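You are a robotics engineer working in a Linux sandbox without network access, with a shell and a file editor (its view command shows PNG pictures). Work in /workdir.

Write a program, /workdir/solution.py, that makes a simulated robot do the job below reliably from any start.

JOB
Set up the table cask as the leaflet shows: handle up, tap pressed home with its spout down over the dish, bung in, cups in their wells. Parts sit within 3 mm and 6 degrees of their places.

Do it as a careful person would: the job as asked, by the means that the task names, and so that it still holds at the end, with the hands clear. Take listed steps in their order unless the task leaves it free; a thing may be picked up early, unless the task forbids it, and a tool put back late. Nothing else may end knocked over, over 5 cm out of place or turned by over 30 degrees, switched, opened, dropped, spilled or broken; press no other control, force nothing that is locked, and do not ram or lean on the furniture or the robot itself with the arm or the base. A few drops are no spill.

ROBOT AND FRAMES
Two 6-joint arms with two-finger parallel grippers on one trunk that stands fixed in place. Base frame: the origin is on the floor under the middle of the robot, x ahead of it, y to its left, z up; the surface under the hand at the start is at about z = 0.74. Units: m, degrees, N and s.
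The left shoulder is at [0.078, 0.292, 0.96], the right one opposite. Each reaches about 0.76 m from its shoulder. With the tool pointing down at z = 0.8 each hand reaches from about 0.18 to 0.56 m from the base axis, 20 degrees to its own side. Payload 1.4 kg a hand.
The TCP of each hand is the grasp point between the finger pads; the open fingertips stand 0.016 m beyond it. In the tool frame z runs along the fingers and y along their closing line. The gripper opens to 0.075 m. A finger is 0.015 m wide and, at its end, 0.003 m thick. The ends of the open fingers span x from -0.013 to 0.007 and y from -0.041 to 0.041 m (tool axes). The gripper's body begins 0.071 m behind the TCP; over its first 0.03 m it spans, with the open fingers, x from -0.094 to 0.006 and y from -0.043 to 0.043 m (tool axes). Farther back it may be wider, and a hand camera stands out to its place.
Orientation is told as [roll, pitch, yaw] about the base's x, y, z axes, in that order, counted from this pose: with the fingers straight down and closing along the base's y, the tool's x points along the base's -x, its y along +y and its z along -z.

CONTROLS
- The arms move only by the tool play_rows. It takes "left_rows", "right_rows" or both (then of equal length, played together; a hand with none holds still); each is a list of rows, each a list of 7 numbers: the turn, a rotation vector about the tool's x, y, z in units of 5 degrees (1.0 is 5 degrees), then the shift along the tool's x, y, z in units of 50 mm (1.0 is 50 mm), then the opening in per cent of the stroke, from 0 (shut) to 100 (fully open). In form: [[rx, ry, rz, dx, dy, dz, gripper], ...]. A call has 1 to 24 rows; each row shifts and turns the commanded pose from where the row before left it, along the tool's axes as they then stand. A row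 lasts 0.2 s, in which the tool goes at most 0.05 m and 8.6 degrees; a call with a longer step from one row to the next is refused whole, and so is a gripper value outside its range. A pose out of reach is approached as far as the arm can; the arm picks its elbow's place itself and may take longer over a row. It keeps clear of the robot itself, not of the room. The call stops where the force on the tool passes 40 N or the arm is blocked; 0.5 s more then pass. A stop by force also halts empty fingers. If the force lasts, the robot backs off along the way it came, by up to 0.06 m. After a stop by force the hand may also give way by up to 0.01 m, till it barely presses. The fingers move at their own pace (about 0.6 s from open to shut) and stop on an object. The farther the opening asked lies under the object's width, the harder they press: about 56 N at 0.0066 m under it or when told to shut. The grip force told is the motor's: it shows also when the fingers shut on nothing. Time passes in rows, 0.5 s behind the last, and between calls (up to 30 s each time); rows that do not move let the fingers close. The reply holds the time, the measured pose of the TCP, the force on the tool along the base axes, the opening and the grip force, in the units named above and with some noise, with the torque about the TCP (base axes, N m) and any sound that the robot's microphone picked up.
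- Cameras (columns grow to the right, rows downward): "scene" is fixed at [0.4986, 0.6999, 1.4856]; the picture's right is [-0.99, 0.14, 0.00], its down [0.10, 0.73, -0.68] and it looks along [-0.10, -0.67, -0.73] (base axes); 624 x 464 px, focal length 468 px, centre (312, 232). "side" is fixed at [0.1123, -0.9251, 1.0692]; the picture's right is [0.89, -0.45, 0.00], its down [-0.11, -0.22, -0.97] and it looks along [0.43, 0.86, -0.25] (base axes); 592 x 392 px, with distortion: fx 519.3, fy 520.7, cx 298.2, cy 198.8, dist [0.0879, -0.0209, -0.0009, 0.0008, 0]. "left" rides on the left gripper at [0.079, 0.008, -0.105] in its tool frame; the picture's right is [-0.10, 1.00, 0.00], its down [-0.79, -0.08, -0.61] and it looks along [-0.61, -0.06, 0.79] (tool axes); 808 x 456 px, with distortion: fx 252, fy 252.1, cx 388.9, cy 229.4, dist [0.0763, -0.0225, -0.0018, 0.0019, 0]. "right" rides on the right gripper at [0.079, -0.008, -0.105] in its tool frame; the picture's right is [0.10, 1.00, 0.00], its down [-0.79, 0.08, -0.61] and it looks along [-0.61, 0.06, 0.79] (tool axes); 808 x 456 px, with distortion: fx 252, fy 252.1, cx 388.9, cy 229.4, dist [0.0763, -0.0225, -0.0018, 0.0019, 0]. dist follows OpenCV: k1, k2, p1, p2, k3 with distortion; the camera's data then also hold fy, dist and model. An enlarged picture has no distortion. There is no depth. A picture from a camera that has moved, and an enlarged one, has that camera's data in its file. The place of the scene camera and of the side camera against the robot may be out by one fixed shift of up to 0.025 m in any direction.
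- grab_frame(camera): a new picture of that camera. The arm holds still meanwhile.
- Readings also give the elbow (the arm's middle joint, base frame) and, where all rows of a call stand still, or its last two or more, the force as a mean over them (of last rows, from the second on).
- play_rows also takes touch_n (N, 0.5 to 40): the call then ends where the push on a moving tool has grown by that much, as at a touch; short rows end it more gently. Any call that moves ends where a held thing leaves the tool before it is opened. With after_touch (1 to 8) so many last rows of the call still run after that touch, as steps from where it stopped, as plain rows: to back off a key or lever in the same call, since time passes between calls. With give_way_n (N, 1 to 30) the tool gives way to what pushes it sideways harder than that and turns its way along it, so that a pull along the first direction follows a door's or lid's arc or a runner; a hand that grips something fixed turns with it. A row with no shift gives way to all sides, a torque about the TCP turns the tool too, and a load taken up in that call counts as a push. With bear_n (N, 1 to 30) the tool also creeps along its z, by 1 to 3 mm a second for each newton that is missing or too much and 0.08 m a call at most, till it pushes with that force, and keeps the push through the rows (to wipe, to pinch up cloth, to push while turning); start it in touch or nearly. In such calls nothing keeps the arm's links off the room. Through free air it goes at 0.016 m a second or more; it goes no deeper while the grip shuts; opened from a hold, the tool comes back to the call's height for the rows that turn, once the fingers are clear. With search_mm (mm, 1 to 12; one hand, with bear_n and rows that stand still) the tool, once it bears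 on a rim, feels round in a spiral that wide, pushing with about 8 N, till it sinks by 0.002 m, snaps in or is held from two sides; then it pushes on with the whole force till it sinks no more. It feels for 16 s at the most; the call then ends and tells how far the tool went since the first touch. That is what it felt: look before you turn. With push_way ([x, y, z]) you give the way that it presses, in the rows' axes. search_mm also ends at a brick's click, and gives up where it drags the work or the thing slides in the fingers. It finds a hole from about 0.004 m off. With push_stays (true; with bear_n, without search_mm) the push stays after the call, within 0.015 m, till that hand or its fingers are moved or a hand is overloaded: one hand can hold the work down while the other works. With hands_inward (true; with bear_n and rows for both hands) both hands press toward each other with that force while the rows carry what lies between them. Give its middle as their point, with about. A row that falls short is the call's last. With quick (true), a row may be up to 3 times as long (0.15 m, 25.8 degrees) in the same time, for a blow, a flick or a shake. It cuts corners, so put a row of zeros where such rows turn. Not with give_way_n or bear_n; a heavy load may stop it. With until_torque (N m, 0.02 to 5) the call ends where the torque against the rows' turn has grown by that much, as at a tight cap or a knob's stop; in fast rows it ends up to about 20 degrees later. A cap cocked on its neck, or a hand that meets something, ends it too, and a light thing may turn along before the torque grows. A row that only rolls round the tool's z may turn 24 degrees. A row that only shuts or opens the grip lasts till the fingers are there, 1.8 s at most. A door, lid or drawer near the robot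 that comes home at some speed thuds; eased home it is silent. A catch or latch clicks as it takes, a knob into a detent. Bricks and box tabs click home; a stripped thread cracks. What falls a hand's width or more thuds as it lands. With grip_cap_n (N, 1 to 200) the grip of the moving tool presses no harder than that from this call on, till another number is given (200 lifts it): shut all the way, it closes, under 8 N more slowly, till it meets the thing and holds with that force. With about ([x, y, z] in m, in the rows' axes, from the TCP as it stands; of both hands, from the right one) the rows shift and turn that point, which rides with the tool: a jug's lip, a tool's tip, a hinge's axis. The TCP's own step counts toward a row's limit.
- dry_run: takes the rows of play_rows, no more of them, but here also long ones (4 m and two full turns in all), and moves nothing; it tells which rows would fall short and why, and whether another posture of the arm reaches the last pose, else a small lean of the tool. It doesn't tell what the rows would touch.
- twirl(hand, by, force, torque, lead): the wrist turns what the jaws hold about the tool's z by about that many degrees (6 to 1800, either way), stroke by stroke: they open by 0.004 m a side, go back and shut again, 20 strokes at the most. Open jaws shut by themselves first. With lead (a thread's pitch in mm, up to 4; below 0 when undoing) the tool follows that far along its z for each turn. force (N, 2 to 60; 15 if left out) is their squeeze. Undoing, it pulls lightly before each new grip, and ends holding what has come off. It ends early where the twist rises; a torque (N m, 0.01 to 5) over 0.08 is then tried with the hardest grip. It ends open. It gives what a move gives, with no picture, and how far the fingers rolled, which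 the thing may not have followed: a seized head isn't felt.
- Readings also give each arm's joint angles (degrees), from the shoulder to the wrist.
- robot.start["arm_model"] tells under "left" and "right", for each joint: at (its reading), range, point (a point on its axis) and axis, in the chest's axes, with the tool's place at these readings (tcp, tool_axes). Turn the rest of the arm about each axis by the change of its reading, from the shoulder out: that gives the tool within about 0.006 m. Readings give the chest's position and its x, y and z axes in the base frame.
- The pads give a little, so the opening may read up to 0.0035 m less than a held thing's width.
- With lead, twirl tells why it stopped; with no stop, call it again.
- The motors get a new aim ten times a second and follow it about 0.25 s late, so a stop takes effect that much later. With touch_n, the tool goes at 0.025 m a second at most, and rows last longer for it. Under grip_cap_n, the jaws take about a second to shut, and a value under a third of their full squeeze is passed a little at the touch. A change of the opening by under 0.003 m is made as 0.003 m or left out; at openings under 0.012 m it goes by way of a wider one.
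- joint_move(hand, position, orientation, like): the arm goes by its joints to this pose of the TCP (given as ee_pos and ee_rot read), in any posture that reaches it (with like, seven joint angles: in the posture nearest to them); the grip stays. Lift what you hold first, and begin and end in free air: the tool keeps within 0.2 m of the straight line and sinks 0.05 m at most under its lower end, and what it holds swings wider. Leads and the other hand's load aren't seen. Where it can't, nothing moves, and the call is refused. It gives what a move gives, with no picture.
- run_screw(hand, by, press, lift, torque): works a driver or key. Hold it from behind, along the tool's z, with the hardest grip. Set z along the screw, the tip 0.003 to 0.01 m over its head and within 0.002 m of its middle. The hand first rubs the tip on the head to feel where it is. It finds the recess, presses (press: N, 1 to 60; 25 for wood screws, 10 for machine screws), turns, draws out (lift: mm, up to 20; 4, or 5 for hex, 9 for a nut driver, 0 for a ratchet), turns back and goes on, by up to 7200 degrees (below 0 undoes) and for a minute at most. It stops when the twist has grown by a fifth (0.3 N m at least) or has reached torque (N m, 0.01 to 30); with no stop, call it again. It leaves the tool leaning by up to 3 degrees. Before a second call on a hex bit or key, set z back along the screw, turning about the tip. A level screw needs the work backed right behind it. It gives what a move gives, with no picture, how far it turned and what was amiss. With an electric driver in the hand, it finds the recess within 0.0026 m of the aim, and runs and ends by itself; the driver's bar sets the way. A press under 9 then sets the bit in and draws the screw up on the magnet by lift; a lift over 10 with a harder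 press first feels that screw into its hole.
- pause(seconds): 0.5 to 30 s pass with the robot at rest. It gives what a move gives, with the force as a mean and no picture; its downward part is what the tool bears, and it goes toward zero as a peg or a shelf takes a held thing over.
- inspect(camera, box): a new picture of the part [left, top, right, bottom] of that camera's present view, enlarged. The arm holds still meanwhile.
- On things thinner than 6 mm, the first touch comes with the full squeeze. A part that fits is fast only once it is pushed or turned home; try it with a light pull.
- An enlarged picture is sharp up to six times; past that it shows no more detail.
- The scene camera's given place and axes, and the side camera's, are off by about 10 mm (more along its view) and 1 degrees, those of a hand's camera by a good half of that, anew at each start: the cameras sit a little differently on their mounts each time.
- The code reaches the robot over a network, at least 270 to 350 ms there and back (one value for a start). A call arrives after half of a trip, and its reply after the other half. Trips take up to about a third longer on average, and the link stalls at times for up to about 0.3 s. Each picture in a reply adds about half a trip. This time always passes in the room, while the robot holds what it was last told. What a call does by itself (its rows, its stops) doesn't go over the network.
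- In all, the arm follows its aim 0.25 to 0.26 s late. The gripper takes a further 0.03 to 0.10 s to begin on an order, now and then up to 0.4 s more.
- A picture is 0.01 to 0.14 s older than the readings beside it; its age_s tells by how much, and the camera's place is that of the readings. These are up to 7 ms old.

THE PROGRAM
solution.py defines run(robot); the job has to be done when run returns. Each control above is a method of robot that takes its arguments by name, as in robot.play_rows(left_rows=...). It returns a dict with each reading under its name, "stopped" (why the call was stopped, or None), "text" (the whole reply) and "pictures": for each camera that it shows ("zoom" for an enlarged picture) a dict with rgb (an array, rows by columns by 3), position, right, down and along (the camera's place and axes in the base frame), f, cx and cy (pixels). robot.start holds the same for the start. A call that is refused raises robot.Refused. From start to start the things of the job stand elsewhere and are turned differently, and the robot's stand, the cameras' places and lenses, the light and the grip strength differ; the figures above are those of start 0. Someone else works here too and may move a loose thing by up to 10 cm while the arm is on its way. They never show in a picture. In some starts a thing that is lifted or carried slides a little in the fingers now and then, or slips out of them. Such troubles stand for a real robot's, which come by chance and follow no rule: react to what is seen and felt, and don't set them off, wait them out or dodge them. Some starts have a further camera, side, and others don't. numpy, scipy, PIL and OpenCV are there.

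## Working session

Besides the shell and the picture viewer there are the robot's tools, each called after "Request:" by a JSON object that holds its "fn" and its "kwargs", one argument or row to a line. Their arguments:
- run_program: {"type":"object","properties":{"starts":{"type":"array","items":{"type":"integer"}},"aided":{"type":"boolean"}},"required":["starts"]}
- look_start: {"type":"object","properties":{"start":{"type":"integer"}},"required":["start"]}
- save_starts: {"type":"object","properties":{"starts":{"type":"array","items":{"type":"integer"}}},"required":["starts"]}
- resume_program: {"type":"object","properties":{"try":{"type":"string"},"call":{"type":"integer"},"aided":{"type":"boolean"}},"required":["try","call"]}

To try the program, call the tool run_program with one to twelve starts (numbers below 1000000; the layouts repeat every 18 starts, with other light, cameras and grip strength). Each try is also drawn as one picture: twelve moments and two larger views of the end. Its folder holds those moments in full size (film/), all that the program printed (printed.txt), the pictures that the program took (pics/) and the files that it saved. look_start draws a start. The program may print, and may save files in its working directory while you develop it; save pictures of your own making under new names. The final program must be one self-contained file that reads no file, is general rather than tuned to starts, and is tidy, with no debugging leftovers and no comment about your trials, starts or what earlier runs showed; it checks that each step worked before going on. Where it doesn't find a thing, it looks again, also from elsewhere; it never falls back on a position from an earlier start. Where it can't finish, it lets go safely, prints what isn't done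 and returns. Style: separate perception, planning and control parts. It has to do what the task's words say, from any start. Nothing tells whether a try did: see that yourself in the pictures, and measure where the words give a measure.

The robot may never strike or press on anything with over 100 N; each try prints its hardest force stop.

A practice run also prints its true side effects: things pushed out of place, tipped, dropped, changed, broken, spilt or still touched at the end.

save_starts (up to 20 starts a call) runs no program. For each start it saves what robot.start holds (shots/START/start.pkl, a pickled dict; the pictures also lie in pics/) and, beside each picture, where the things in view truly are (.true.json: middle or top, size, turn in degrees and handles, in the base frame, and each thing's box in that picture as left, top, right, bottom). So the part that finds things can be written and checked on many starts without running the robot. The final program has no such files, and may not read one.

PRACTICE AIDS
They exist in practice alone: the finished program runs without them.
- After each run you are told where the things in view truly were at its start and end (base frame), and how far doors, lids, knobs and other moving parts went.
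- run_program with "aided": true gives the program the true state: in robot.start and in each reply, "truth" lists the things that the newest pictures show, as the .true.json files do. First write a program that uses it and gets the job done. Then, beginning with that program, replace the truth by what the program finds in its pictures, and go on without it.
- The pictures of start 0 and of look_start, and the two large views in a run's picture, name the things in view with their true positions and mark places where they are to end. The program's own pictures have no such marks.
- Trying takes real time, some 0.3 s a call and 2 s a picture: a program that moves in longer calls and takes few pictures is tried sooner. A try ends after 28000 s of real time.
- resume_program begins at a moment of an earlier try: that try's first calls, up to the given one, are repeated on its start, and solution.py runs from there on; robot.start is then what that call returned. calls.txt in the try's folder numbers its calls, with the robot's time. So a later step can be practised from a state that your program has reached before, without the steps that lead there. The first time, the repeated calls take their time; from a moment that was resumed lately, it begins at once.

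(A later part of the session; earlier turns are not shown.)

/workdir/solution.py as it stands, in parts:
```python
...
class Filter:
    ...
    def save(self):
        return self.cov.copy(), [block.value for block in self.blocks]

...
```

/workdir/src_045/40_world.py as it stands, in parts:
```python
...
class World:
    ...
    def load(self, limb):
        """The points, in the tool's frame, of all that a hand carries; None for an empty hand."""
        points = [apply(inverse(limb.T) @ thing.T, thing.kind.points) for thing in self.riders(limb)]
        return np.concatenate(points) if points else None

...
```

View /workdir/pics/ends.png

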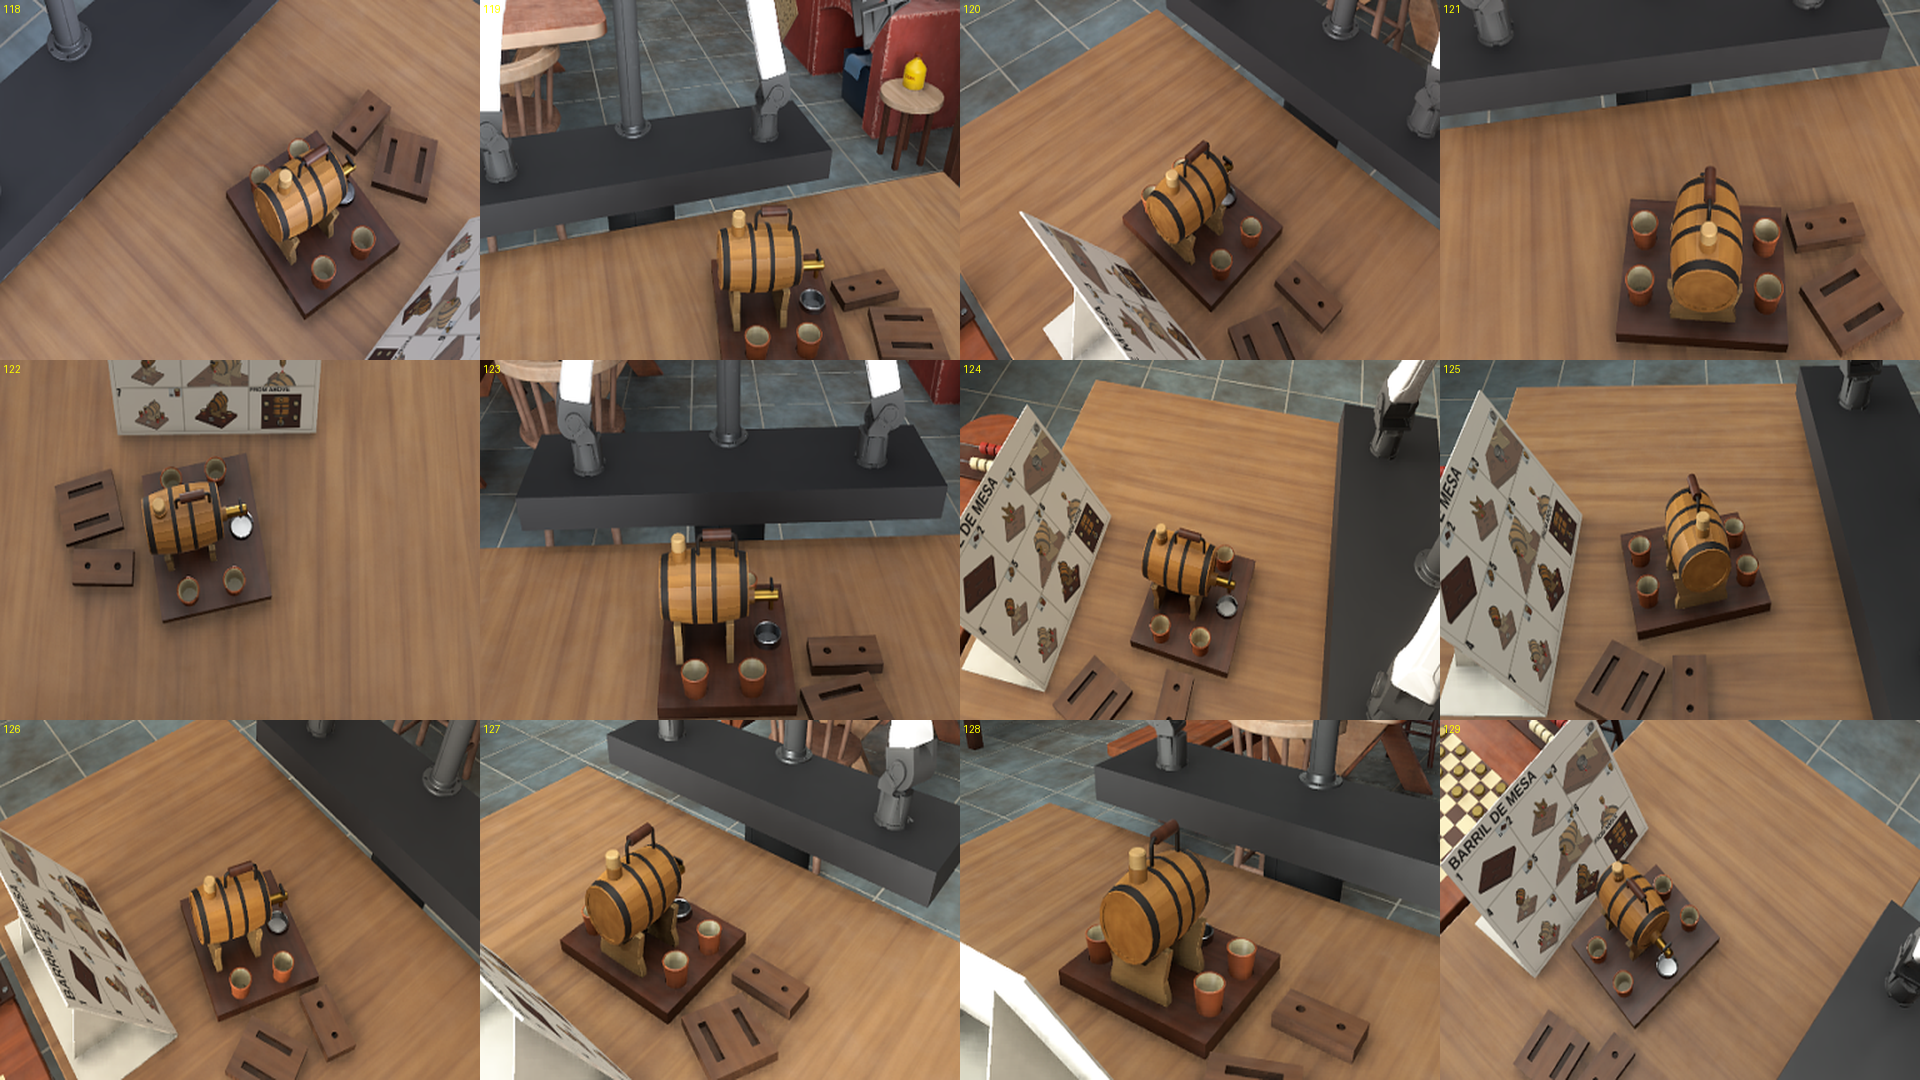

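View /workdir/pics/films_a.png

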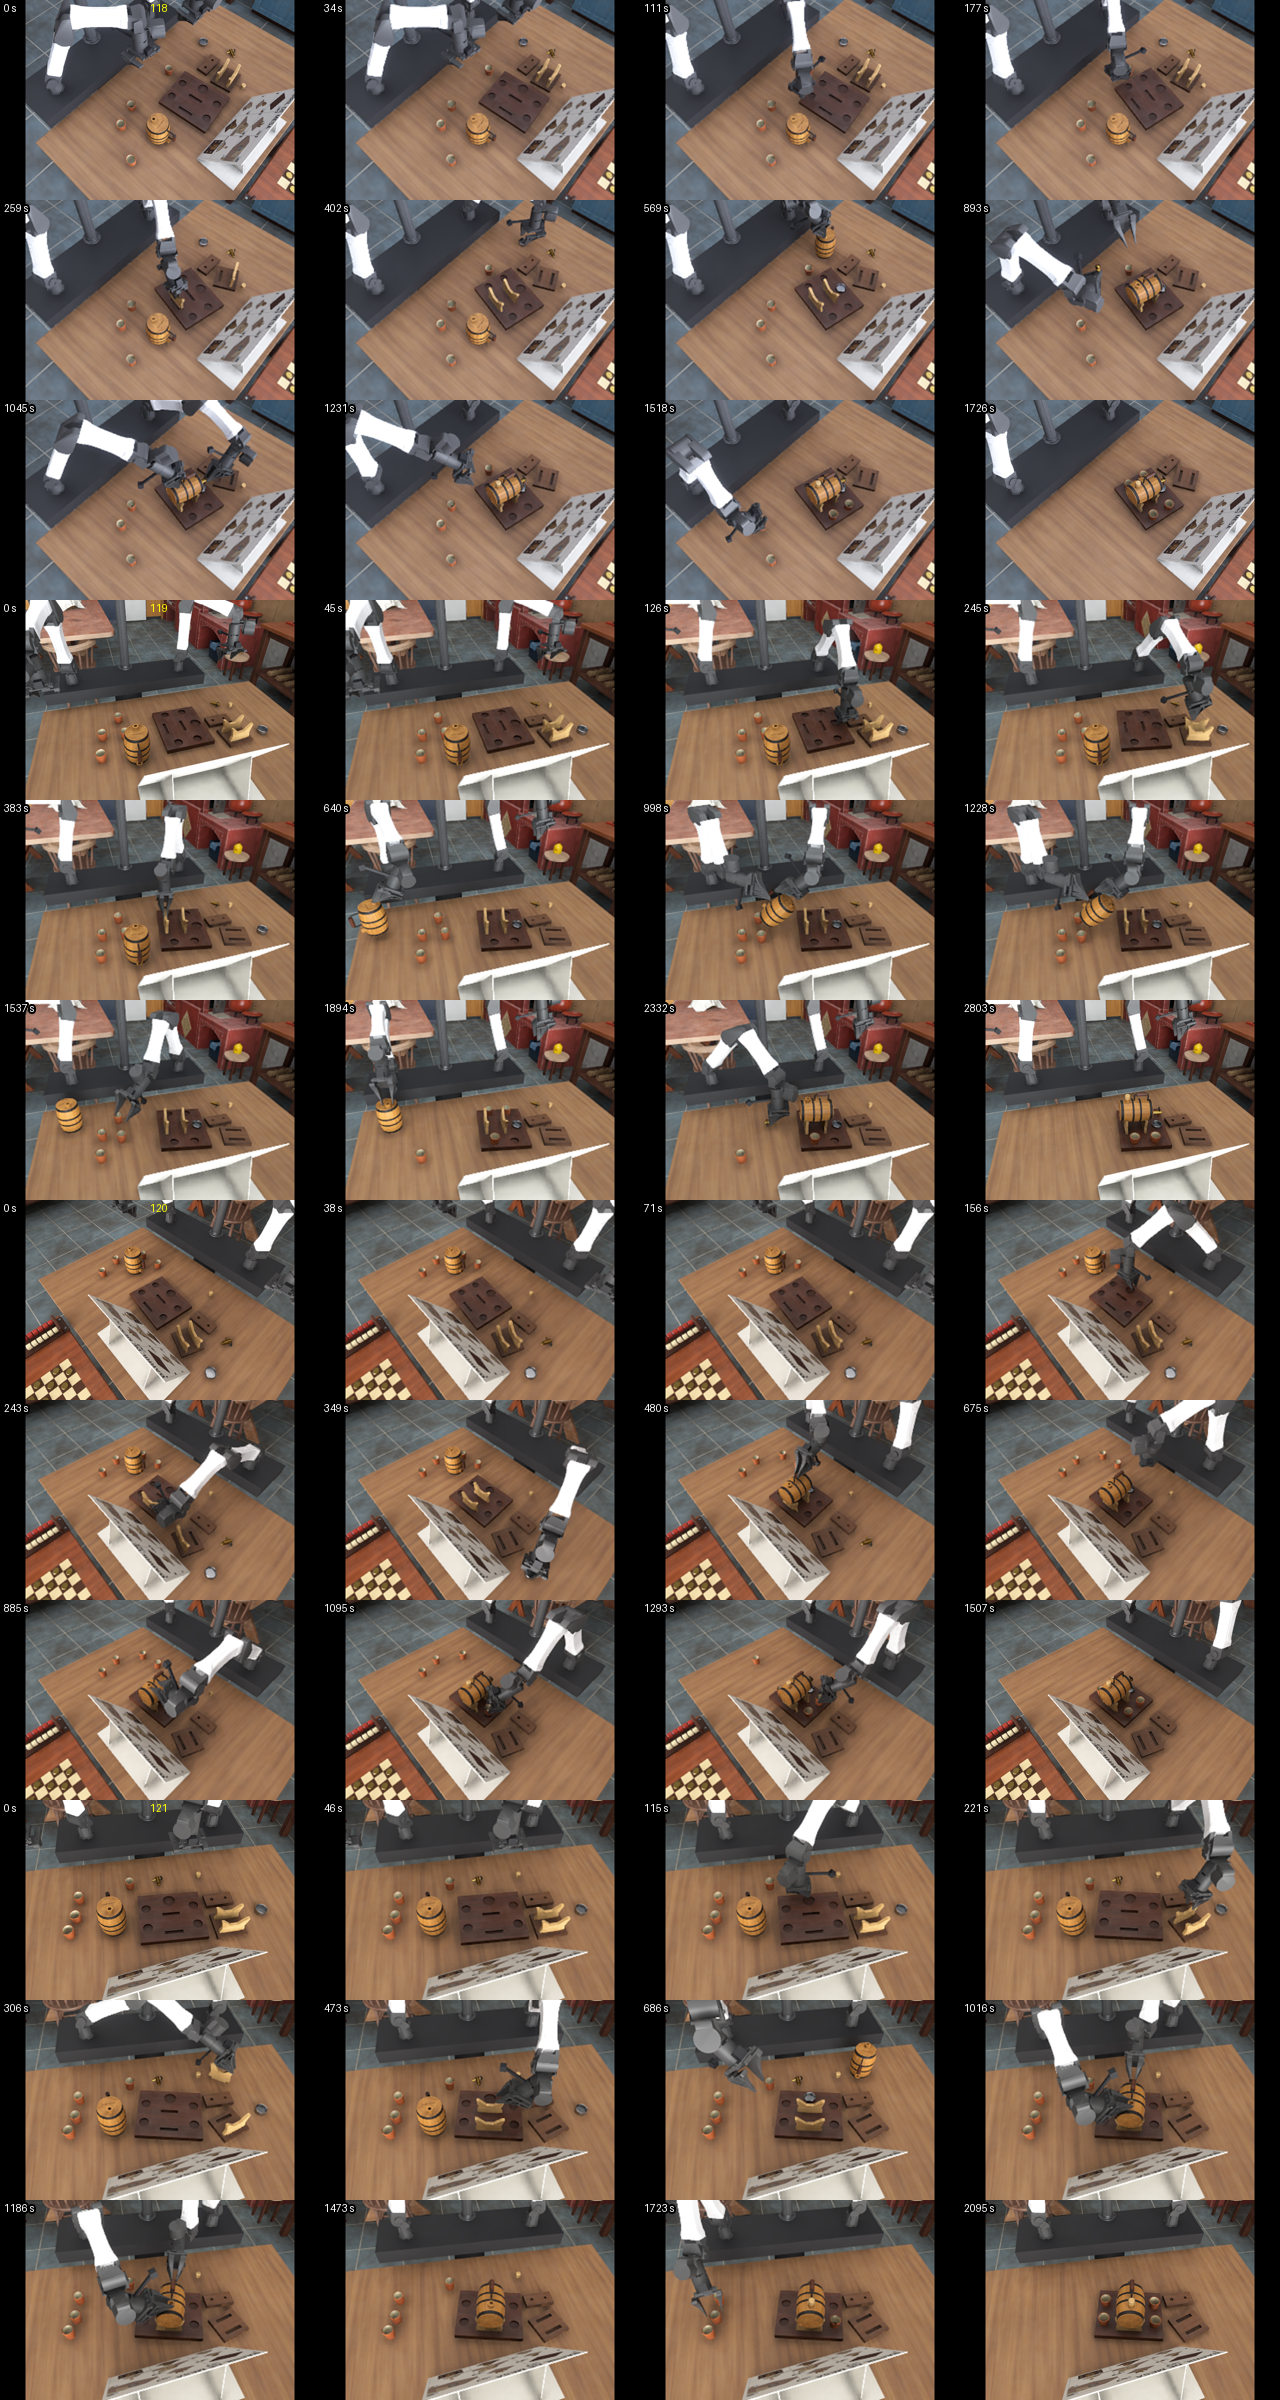

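View /workdir/pics/films_b.png

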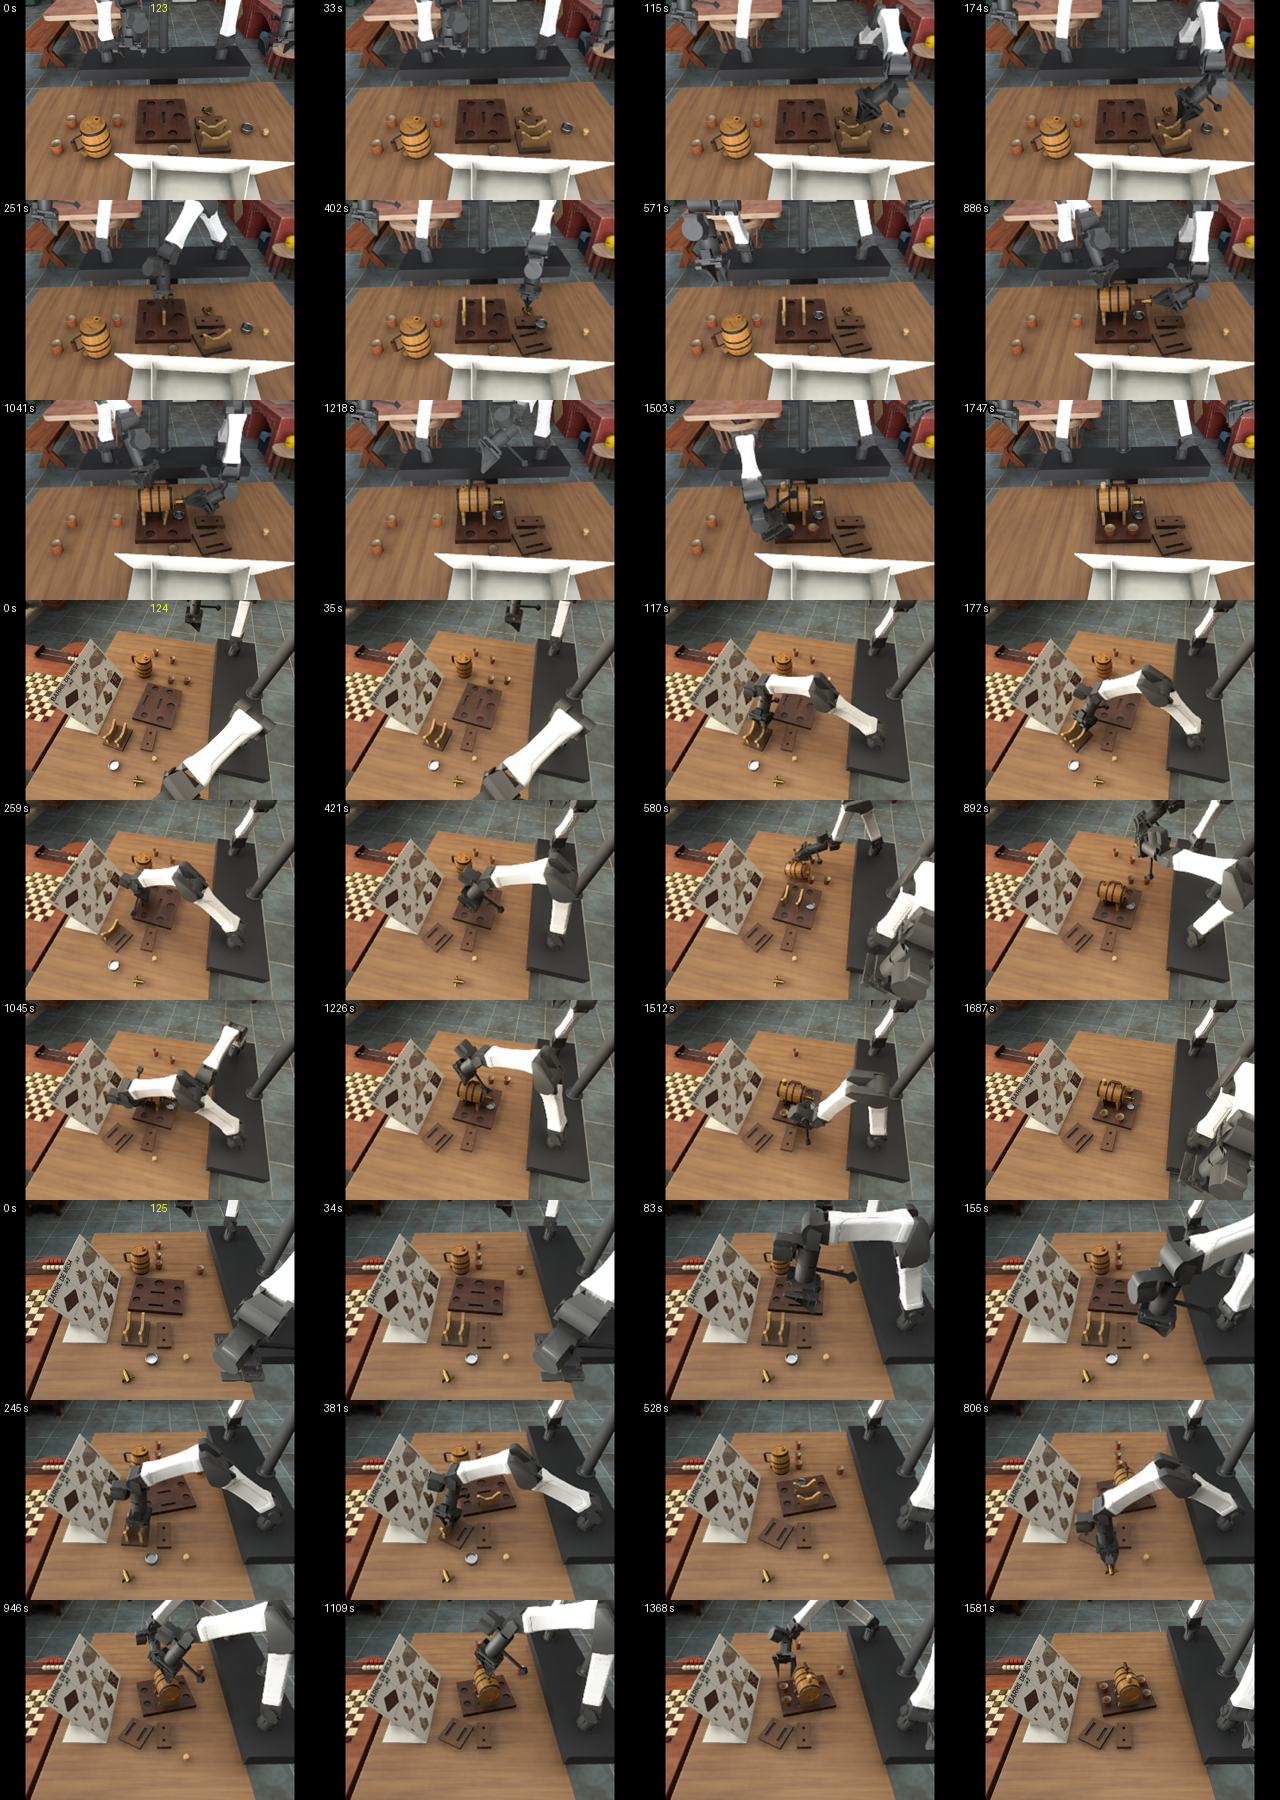

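View /workdir/pics/films_c.png

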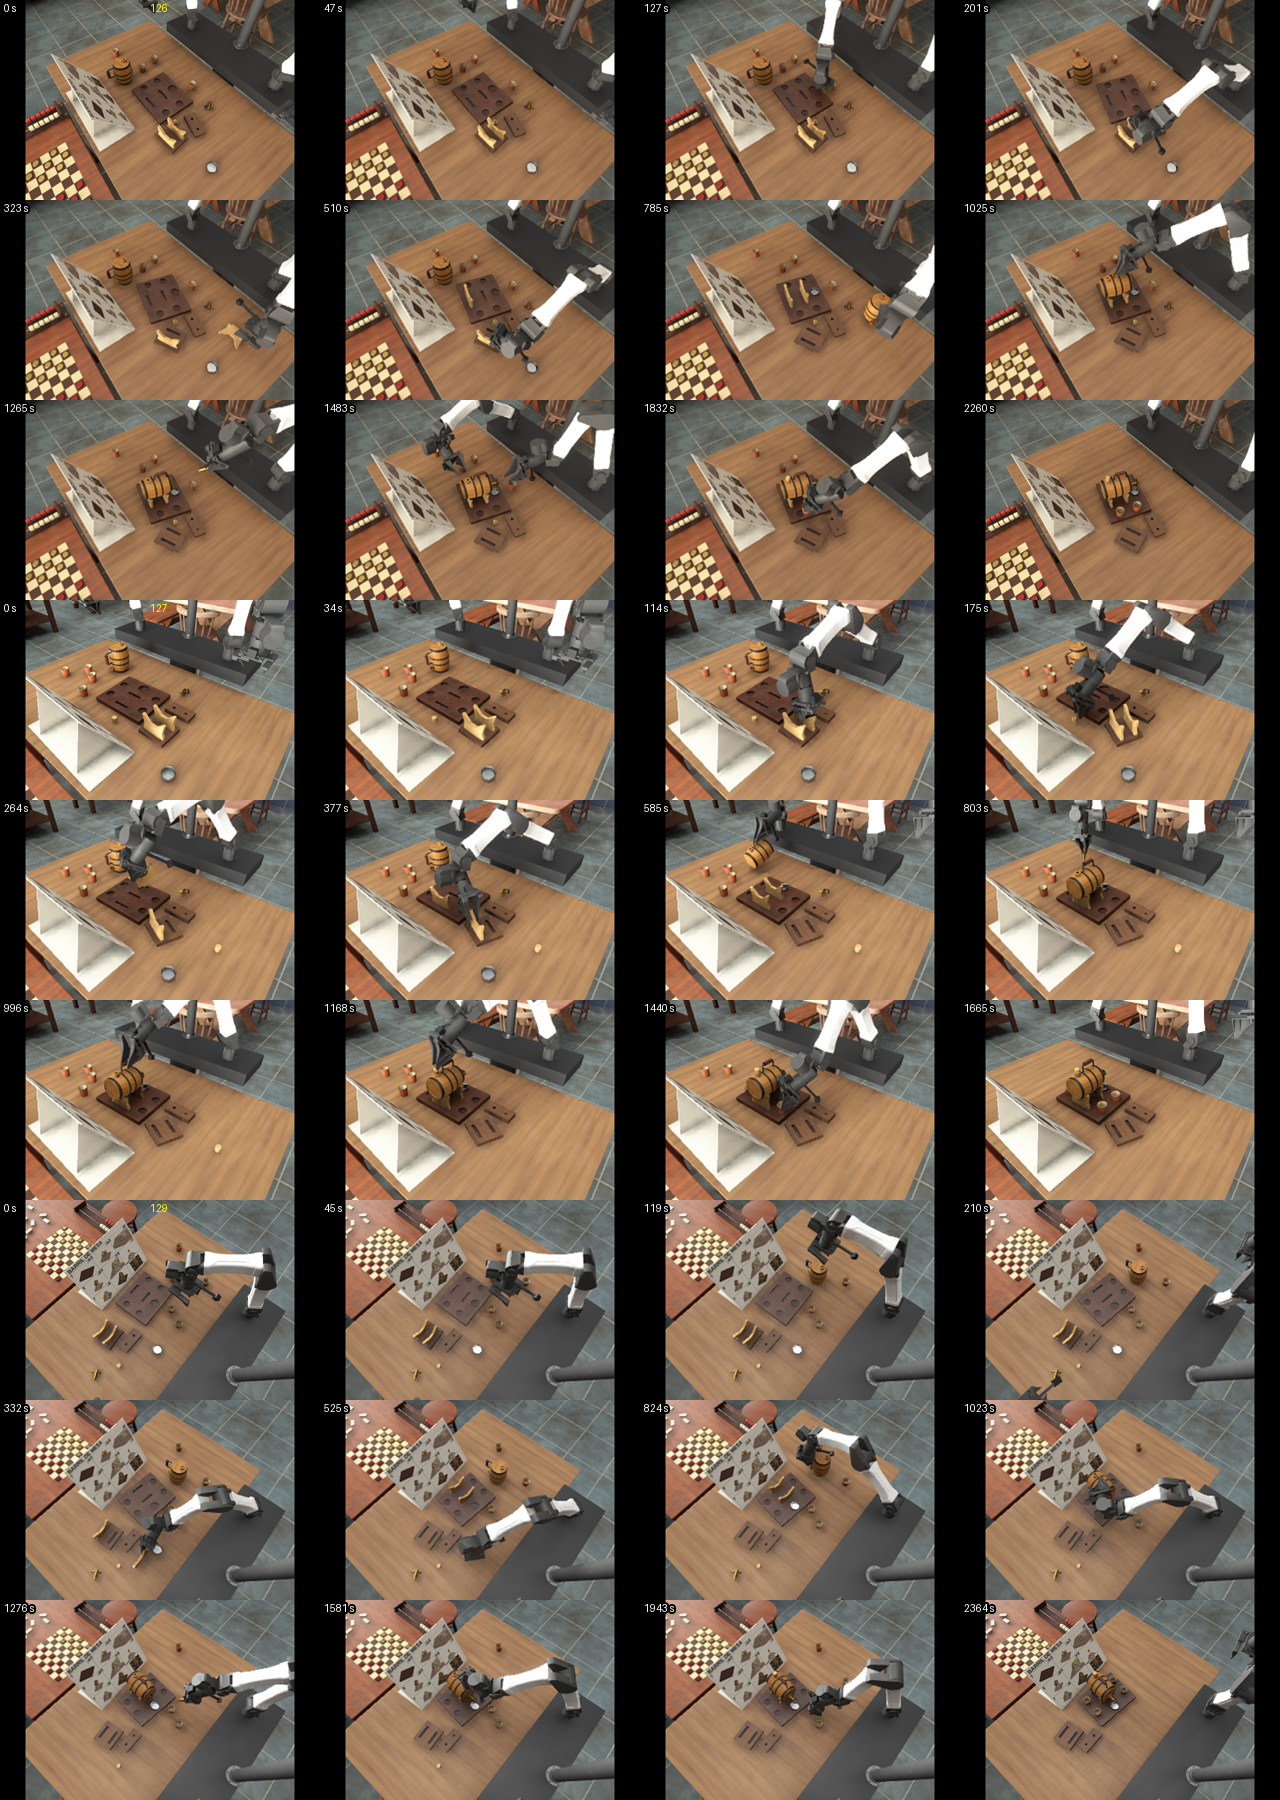

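```bash
cd /workdir && wc -l src/80_job.py && sed -n '/^class Job/,$p' src/80_job.py | tail -n 260; grep -n "TRIES_BY_ROUND" src/*.py
```

```text
294 src/80_job.py
                self.hands.travel(limb, q)
                return self.world.hand_cameras[limb]
        return None

    def search(self, spots=()):
        """Looks for all that is missing: from where the cameras are, then from over spots of the table."""
        sought = self.missing()
        self.finder.hints = list(spots)
        self.finder.scan(self.world.cameras)
        lookouts = iter(LOOKOUTS)
        for count in range(len(LOOKOUTS)):
            if not self.missing():
                break
            spot = self.finder.hints.pop(0) if self.finder.hints and count % 3 != 2 else next(lookouts)
            camera = self.look_out(*spot)
            if camera:
                self.finder.scan([camera])
                self.hands.park(camera.limb)
            if count == 1 and self.missing():
                self.finder.scan(self.world.fixed_cameras)
        for base in map(self.world.one, (PLINTH, RACK)):
            if base.known:
                self.homes.setdefault(base, base.T)
        cask = self.world.one(CASK)
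        if cask in sought and cask.known:
            self.look_out(*cask.middle[:2])
            self.eyes.find_handle(cask)

    def survey(self):
        for limb, arm in self.hands.arms.items():
            self.eyes.find_mount(limb)
            arm.take_over()
        self.search()

    def find_in_seat(self, thing):
        """Tries whether a lost thing is in, or half in, the hole that it was last near."""
        racked = [Seat(SADDLE, self.world.one(RACK), place) for place in RACK_SEATS]
        seats = [seat for seat in self.seats + racked
                 if seat.kind is thing.kind and seat.depth and self.filler(seat) in (None, thing)]
        seat = min(seats, key=lambda seat: seat.errors(thing)[0], default=None)
        if seat is None or seat.errors(thing)[0] > 45 * MM:
            return False
        thing.mount(seat.base, seat.place, 1, 1)
        self.look_out(*thing.middle[:2])
        places = seat.place @ shift(np.outer([0, 0.5, 1], seat.depth * Z))
        if not self.eyes.try_places(thing, places, thing.own_cov(np.eye(4), 1.5, 5), 25 * MM):
            return False
        seat.lodge(thing)
        return True

    def astray(self, thing):
        return thing in self.eyes.look(thing)

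    def about(self, spot, distance):
        """The things that stand on the table near a spot and may have been pushed."""
        return [thing for thing in self.world.known() if not thing.base and thing.kind is not LEAFLET
                and norm(thing.middle[:2] - spot) < distance + thing.kind.radius]

    def forget(self, thing):
        thing.set_on(None)
        thing.tumbled = thing.kind.mass > 0
        for lost in [thing, *self.world.riders(thing)]:
            lost.known = False

    def find_again(self, thing):
        """Searches for a lost thing; one that is still in the jaws is first set down with care."""
        limb = thing.limb
        if limb and self.hands.arms[limb].holds():
            if self.eyes.find_in_hand(thing):
                return
            move = self.planner.move_aside(thing)
            if move:
                self.hands.put_down(thing, move, by_sight=False)
        spot = thing.middle[:2]
        if isinstance(thing.base, Thing) and self.look_out(*spot):
            if self.astray(thing.base):
                self.find_again(thing.base)
            if thing.known and not self.astray(thing):
                return
        if self.find_in_seat(thing):
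            return
        self.forget(thing)
        for other in filter(self.astray, self.about(spot, 0.1)):
            self.forget(other)
        self.search([spot])
        for seat in self.seats:
            if seat.holds(thing, 3):
                thing.set_on(seat.base)

    def recover(self, trouble):
        """Gets both hands into free air, and what is known back in step with the room."""
        strayed = [trouble.thing] if isinstance(trouble, Strayed) else []
        for limb, arm in self.hands.arms.items():
            if arm.exit is not None:
                arm.relax()
                if not limb.held:
                    arm.jaws(limb.opening + 2 * JAW_ROOM)
                arm.withdraw(LIFT)
            if limb.held and limb.held not in strayed:
                arm.rest(1)
                if not arm.holds() or self.astray(limb.held):
                    strayed.append(limb.held)
            if isinstance(trouble, Bumped):
                strayed += filter(self.astray, self.about(limb.T[:2, 3], 0.2))
        for thing in dict.fromkeys(strayed):
            self.find_again(thing)

    def attempt(self, step, *arguments):
        """Runs a step and tells whether it went through; if not, makes ready for another try."""
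        trouble = None
        for _ in range(4):
            try:
                self.recover(trouble) if trouble else step(*arguments)
                return trouble is None
            except (Trouble, self.robot.Refused, ValueError) as error:
                trouble = error
                self.setbacks += 4 if isinstance(error, Stumped) else 1
        return False

    def filler(self, seat):
        return next((thing for thing in self.world.all(seat.kind) if seat.holds(thing)), None)

    def make_room(self, base):
        """Slides the plinth or the rack a little if its work is out of easy reach."""
        tasks = (self.towing.rack_tasks() if base.kind is RACK else
                 self.towing.plinth_tasks(self.seats, [seat for seat in self.seats if not self.filler(seat)]))
        tow = self.towing.plan(base, self.homes[base], tasks)
        if tow:
            self.empty_hands()
            self.hands.tow(base, *tow)

    def empty_hands(self, but=None):
        for limb in self.world.limbs:
            if limb.held and limb.held is not but:
                move = self.planner.move_aside(limb.held)
                if move is None:
                    raise Stumped(f'no room for the {limb.held.kind.name}')
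                self.hands.put_down(limb.held, move)

    def fetch(self, thing):
        """Moves a thing to a handier part of the table."""
        if not thing.limb:
            move = self.planner.move_aside(thing)
            if move is None:
                return
            self.hands.pick(thing, move)
        self.empty_hands()

    def clear_the_way(self):
        """Fetches what the assembled parts would put out of reach."""
        for _ in range(5):
            things = self.planner.shut_in(self.seats)
            if not things:
                break
            self.attempt(self.fetch, things[0]) or self.attempt(self.empty_hands)

    def choose(self, seat):
        """The thing for a seat: one in a hand or half in the seat, else the handiest spare one."""
        spare = [thing for thing in self.world.all(seat.kind)
                 if thing.known and not any(other.holds(thing, 4) for other in self.seats if other is not seat)]
        return min(spare, default=None, key=lambda thing: (
            not thing.limb, not seat.holds(thing, 8), thing.dead_ends,
            thing.T[0, 3] if seat.kind is SADDLE else norm(thing.middle - seat.T[:3, 3])))

    def open_the_way(self, thing):
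        """Tries to change something so that a thing for which there is no plan can be brought after all."""
        if thing.limb:
            return self.empty_hands()
        if self.look_out(*thing.middle[:2]):
            thing.loosen(3, 6)
            self.hands.see(thing)
        thing.dead_ends += 1
        blocker = self.planner.blocker(thing)
        if blocker:
            self.fetch(blocker)
            return self.fetch(thing)
        self.make_room(thing.base if thing.base is self.world.one(RACK) else self.world.one(PLINTH))

    def bring(self, thing, seat):
        self.empty_hands(but=thing)
        stroke = thing.kind is CASK and not thing.base and self.planner.stroke(thing)
        if stroke:
            self.hands.roll(thing, *stroke)
            return self.find_again(thing)
        move = None
        for _ in range(10):
            move = self.planner.next_move(thing, seat, move)
            if move is None:
                self.open_the_way(thing)
                raise Stumped(f'no way to bring the {thing.kind.name}')
            if thing.limb is not move.limb:
                self.hands.pick(thing, move)
            elif move.via:
                self.hands.put_down(thing, move)
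            else:
                return (Tapping if seat.kind is TAP else Seating)(self.hands, thing, seat, move).run()

    def fill(self, seat):
        """One try at a seat. A saddle that has given way under the cask rights itself when that is lifted."""
        thing, cask = self.choose(seat), self.world.one(CASK)
        if thing is None:
            self.search()
            self.setbacks += 3 * (self.choose(seat) is None)
            raise Stumped(f'no {seat.kind.name} in sight')
        if seat.holds(thing, 4) and self.look_out(*thing.middle[:2]):
            thing.loosen(1, 2)
            self.hands.see(thing)
            if seat.holds(thing):
                return
        cradle = next(other for other in self.seats if other.kind is CASK)
        if seat in cradle.needs and (cask.limb or cask.known and cradle.errors(cask)[0] < 0.1):
            return self.bring(cask, cradle) if seat.holds(thing, 2.5) else self.fetch(cask)
        self.bring(thing, seat)

    def review(self):
        """Measures every seated thing once more, with both hands looking down on the plinth."""
        x, y = self.world.one(PLINTH).middle[:2]
        for limb in self.world.limbs:
            self.hands.park(limb)
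        self.look_out(x, y)
        for thing in self.world.riders(self.world.one(PLINTH)):
            self.hands.see(thing)

    def assemble(self):
        tries = dict.fromkeys(self.seats, 0)
        for limit in TRIES_BY_ROUND:
            while True:
                seat = next((seat for seat in self.seats if not self.filler(seat) and tries[seat] < limit
                             and all(map(self.filler, seat.needs))), None)
                if seat is None:
                    break
                self.setbacks = 0
                self.attempt(self.fill, seat)
                tries[seat] += max(self.setbacks, 1)
            self.attempt(self.empty_hands)
            if self.attempt(self.review) and all(map(self.filler, self.seats)):
                break

    def run(self):
        self.attempt(self.survey) or self.attempt(self.search)
        plinth, rack = self.world.one(PLINTH), self.world.one(RACK)
        if not plinth.known:
            return print('Not done: the plinth is nowhere to be seen.')
        self.seats = leaflet_steps(self.world)
        for base in (plinth, rack):
            if base.known:
                self.attempt(self.make_room, base) or self.attempt(self.make_room, base)
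        self.finish()

    def finish(self):
        self.clear_the_way()
        self.assemble()
        for limb in self.world.limbs:
            self.attempt(self.hands.park, limb) or self.attempt(self.hands.park, limb)
        undone = [seat.kind.name for seat in self.seats if not self.filler(seat)]
        print('Not in place: ' + ', '.join(undone) if undone else 'The cask is set up.')


def run(robot):
    Job(robot).run()
src/80_job.py:9:TRIES_BY_ROUND = (16, 24, 28)
src/80_job.py:260:        for limit in TRIES_BY_ROUND:
```

```bash
cd /workdir && grep -n "def leaflet_steps" -A32 src/63_seats.py; grep -n "needs" src/*.py; sed -n 1,14p src/80_job.py
```

```text
60:def leaflet_steps(world):
61-    """The seats in the leaflet's order; among seats of a kind, those farthest from the robot first."""
62-    plinth, cask = world.one(PLINTH), world.one(CASK)
63-
64-    def on_plinth(kind, places):
65-        return sorted((Seat(kind, plinth, place) for place in places), key=lambda seat: -seat.T[0, 3])
66-
67-    saddles, dish = on_plinth(SADDLE, SADDLE_SEATS), Seat(DISH, plinth, DISH_SEAT)
68-    cradle = Seat(CASK, plinth, CASK_SEAT, saddles)
69-    return (saddles + [dish, cradle, Seat(TAP, cask, TAP_SEAT, [cradle]), Seat(BUNG, cask, BUNG_SEAT, [cradle])]
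70-            + on_plinth(CUP, CUP_SEATS))
src/63_seats.py:21:    def __init__(self, kind, base, place, needs=()):
src/63_seats.py:22:        self.kind, self.base, self.place, self.needs = kind, base, place, needs
src/74_hands.py:308:        self.cask, self.cradle = seat.base, seat.needs[0]
src/80_job.py:245:        if seat in cradle.needs and (cask.limb or cask.known and cradle.errors(cask)[0] < 0.1):
src/80_job.py:263:                             and all(map(self.filler, seat.needs))), None)


# ======================================================================================
# The job
# ======================================================================================

LOOKOUTS = [(0.5, 0.25), (0.5, -0.25), (0.62, 0.45), (0.62, -0.45), (0.3, 0.3), (0.3, -0.3), (0.68, 0.1),
            (0.68, -0.1), (0.35, 0.05), (0.45, 0.55), (0.45, -0.55)]
TRIES_BY_ROUND = (16, 24, 28)


class Job:
    def __init__(self, robot):
        self.robot = robot
```

```bash
cd /workdir && python - <<'E'
from PIL import Image, ImageDraw
import glob
# frames around the tap / bung / cup steps of the longer tries, at full size
want={126:[9,10],129:[9,10],121:[9,10],122:[6,7],128:[9,10],119:[7,8,9,10]}
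fs=[(s,sorted(glob.glob(f'runs/046_start{s}/film/*.png'))[i]) for s,ii in want.items() for i in ii]
W=Image.new('RGB',(4*480,4*340))
for i,(s,f) in enumerate(fs):
    im=Image.open(f).convert('RGB'); w,h=im.size
    im=im.crop((int(w*.15),int(h*.1),int(w*.85),int(h*.88))).resize((480,340),Image.LANCZOS)
    ImageDraw.Draw(im).text((3,3),f'{s} {f.split("/")[-1]}',fill=(255,255,0))
    W.paste(im,(i%4*480,i//4*340))
W.save('pics/order.png')
E
for r in runs/046_start*; do echo $r $(stat -c %y $r/calls.txt | cut -c12-19) $(stat -c %y $r/solution.py | cut -c12-19); done
```

```text
runs/046_start118 00:00:00 04:04:36
runs/046_start119 00:00:00 04:03:53
runs/046_start120 00:00:00 04:04:12
runs/046_start121 00:00:00 04:04:12
runs/046_start122 00:00:00 04:04:37
runs/046_start123 00:00:00 04:04:12
runs/046_start124 00:00:00 04:04:37
runs/046_start125 00:00:00 04:04:13
runs/046_start126 00:00:00 04:03:54
runs/046_start127 00:00:00 04:03:53
runs/046_start128 00:00:00 04:04:36
runs/046_start129 00:00:00 04:03:54
```

View /workdir/pics/order.png

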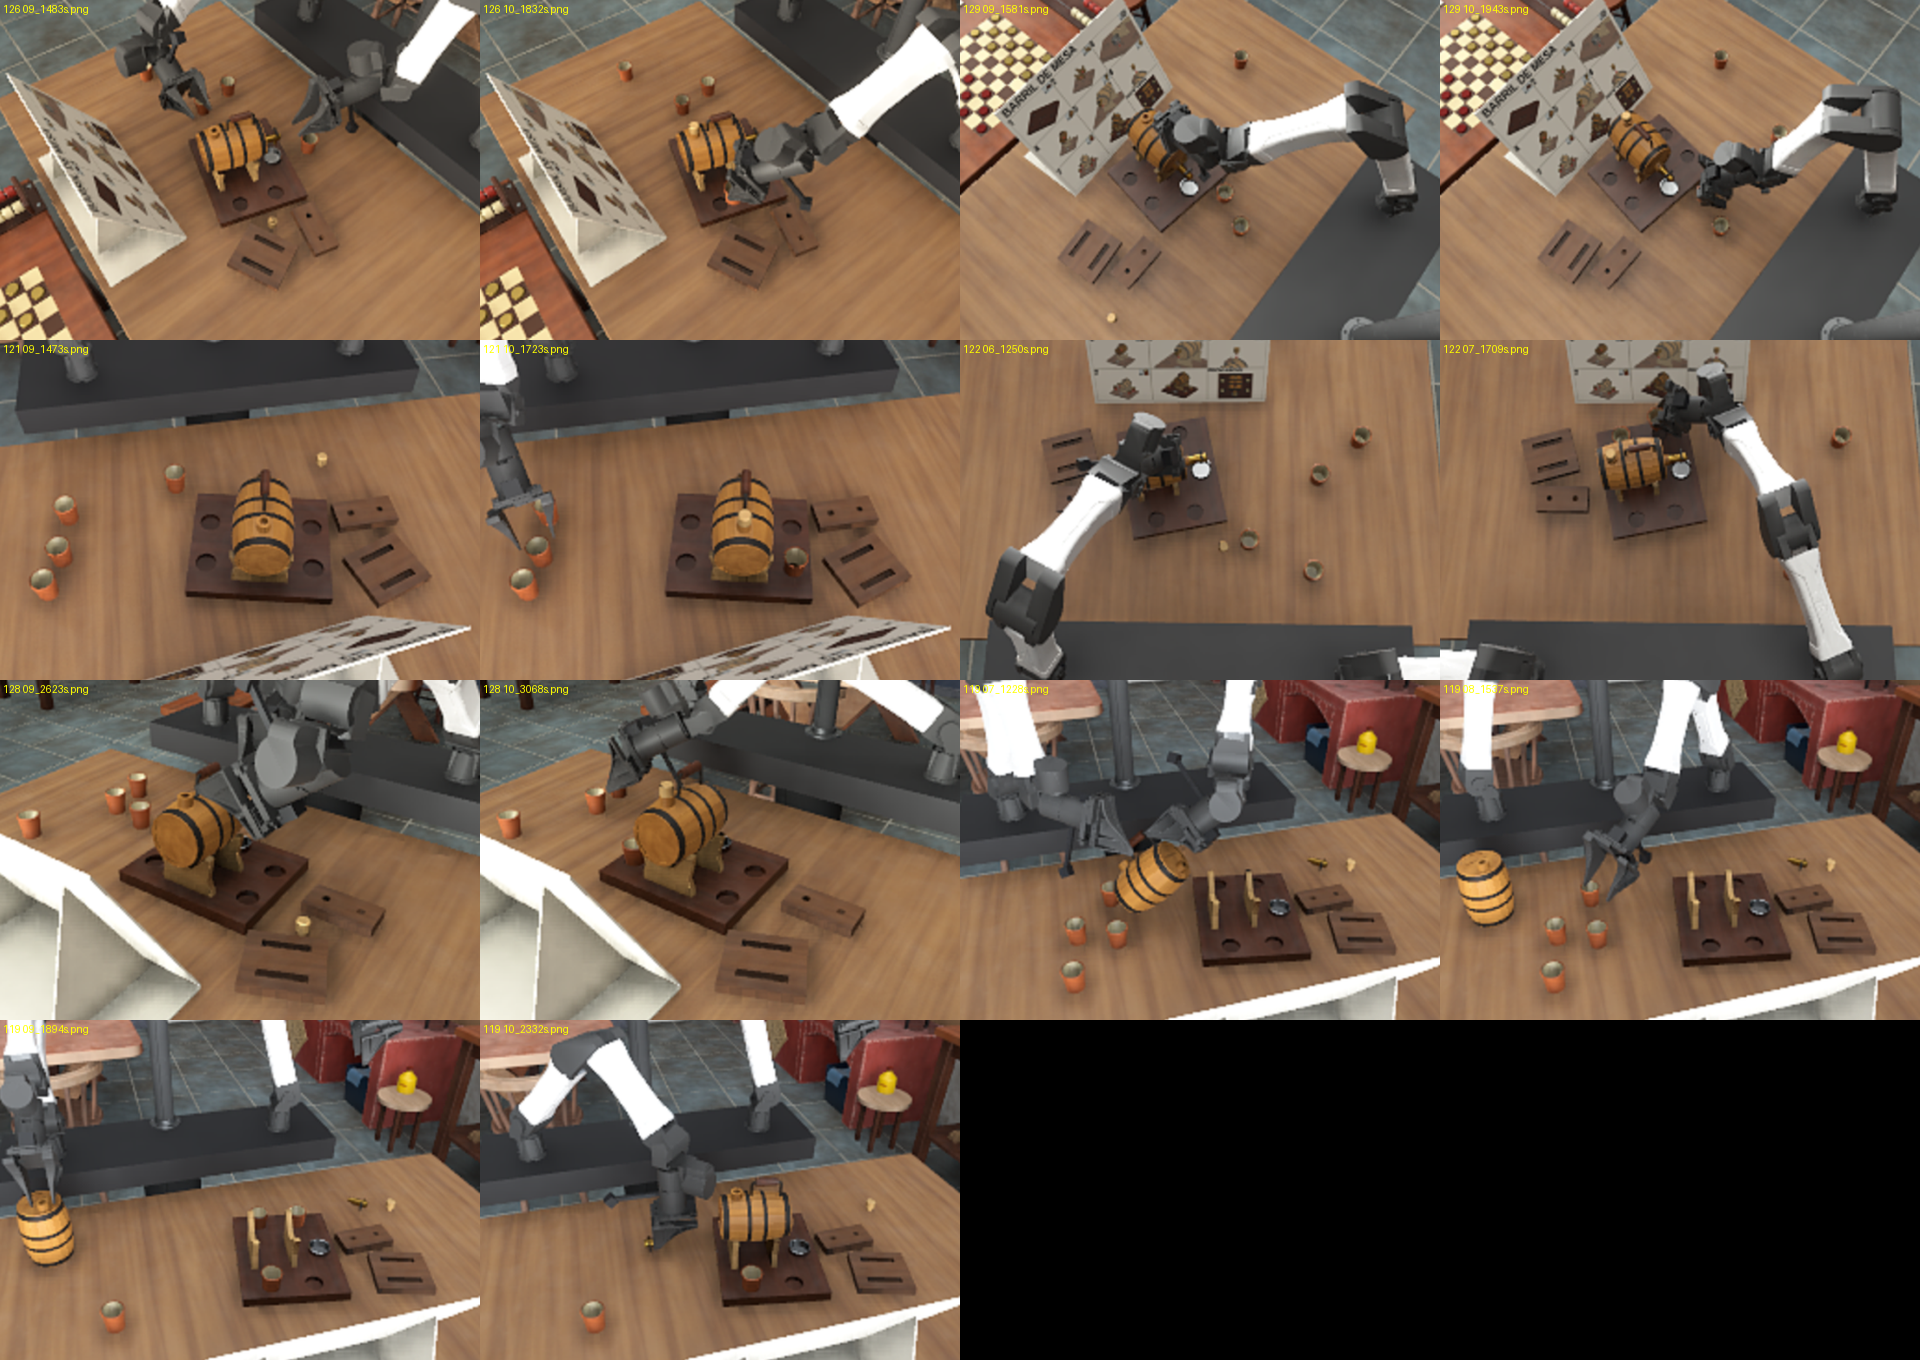

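```bash
cd /workdir && python - <<'E'
import glob,json,numpy as np
from PIL import Image, ImageDraw
def zooms(s):
    base=f'runs/046_start{s}'
    ins=[(int(l.split()[0]),float(l.split()[1])) for l in open(base+'/calls.txt') if l.strip().endswith('inspect')]
    z=sorted(glob.glob(base+'/pics/*_zoom.png'),key=lambda p:int(p.split('/')[-1].split('_')[0]))
    return [(c,t,f) for (c,t),f in zip(ins,z)]
def sheet(items,out,cols,w=190,h=150):
    W=Image.new('RGB',(cols*w,-(-len(items)//cols)*h))
    for i,(lab,f) in enumerate(items):
        im=Image.open(f).convert('RGB'); im.thumbnail((w,h))
        ImageDraw.Draw(im).text((2,2),lab,fill=(255,255,0))
        W.paste(im,(i%cols*w,i//cols*h))
    W.save(out)
z=[x for x in zooms(122) if x[1]>1350]; z=z[::max(1,len(z)//80)][:90]
sheet([(f'{c} {t:.0f}s',f) for c,t,f in z],'pics/s122.png',10)
z=[x for x in zooms(128) if x[1]<1500]; z=z[::max(1,len(z)//40)][:40]
sheet([(f'{c} {t:.0f}s',f) for c,t,f in z],'pics/s128.png',10)
# closest late view of the tap in each try
taps={118:(.511,.167),119:(.466,.243),120:(.445,.081),121:(.43,.023),122:(.519,.017),123:(.424,.039),124:(.39,.118),125:(.455,-.015),126:(.442,-.015),127:(.445,.057),128:(.414,-.005),129:(.485,-.048)}
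print(json.load(open(zooms(118)[-1][2].replace('.png','.json'))))
W=Image.new('RGB',(8*235,6*235));n=0
for s,p in taps.items():
    p=np.array([*p,.843]);best=[]
    for c,t,f in zooms(s)[-45:]:
        j=json.load(open(f.replace('.png','.json')))
        d=p-j['position'];zz=d@j['along']
        if zz<=0: continue
        u=j['cx']+j['f']*(d@j['right'])/zz;v=j['cy']+j['f']*(d@j['down'])/zz
        w,h=Image.open(f).size;r=j['f']*.05/zz
        if .5*r<u<w-.5*r and .5*r<v<h-.5*r: best.append((tuple(np.round(j['position'],1)),c,f,u,v,r))
    pick={b[0]:b for b in best}
    for k,b in enumerate(list(pick.values())[-4:]):
        _,c,f,u,v,r=b
        im=Image.open(f).convert('RGB').crop((int(u-r),int(v-r),int(u+r),int(v+r))).resize((235,235),Image.LANCZOS)
        ImageDraw.Draw(im).text((2,2),f'{s} call {c}',fill=(255,255,0))
        W.paste(im,((n%2*4+k)*235,n//2*235))
    n+=1
W.save('pics/taps.png')
E
```

```text
{'position': [0.3341, 0.1893, 1.0812], 'right': [0.4473, 0.8907, -0.0805], 'down': [0.4843, -0.1655, 0.8591], 'along': [0.7519, -0.4234, -0.5055], 'f': 1514.3, 'cx': 863.9, 'cy': 253.6, 'age_s': 0.032}
```

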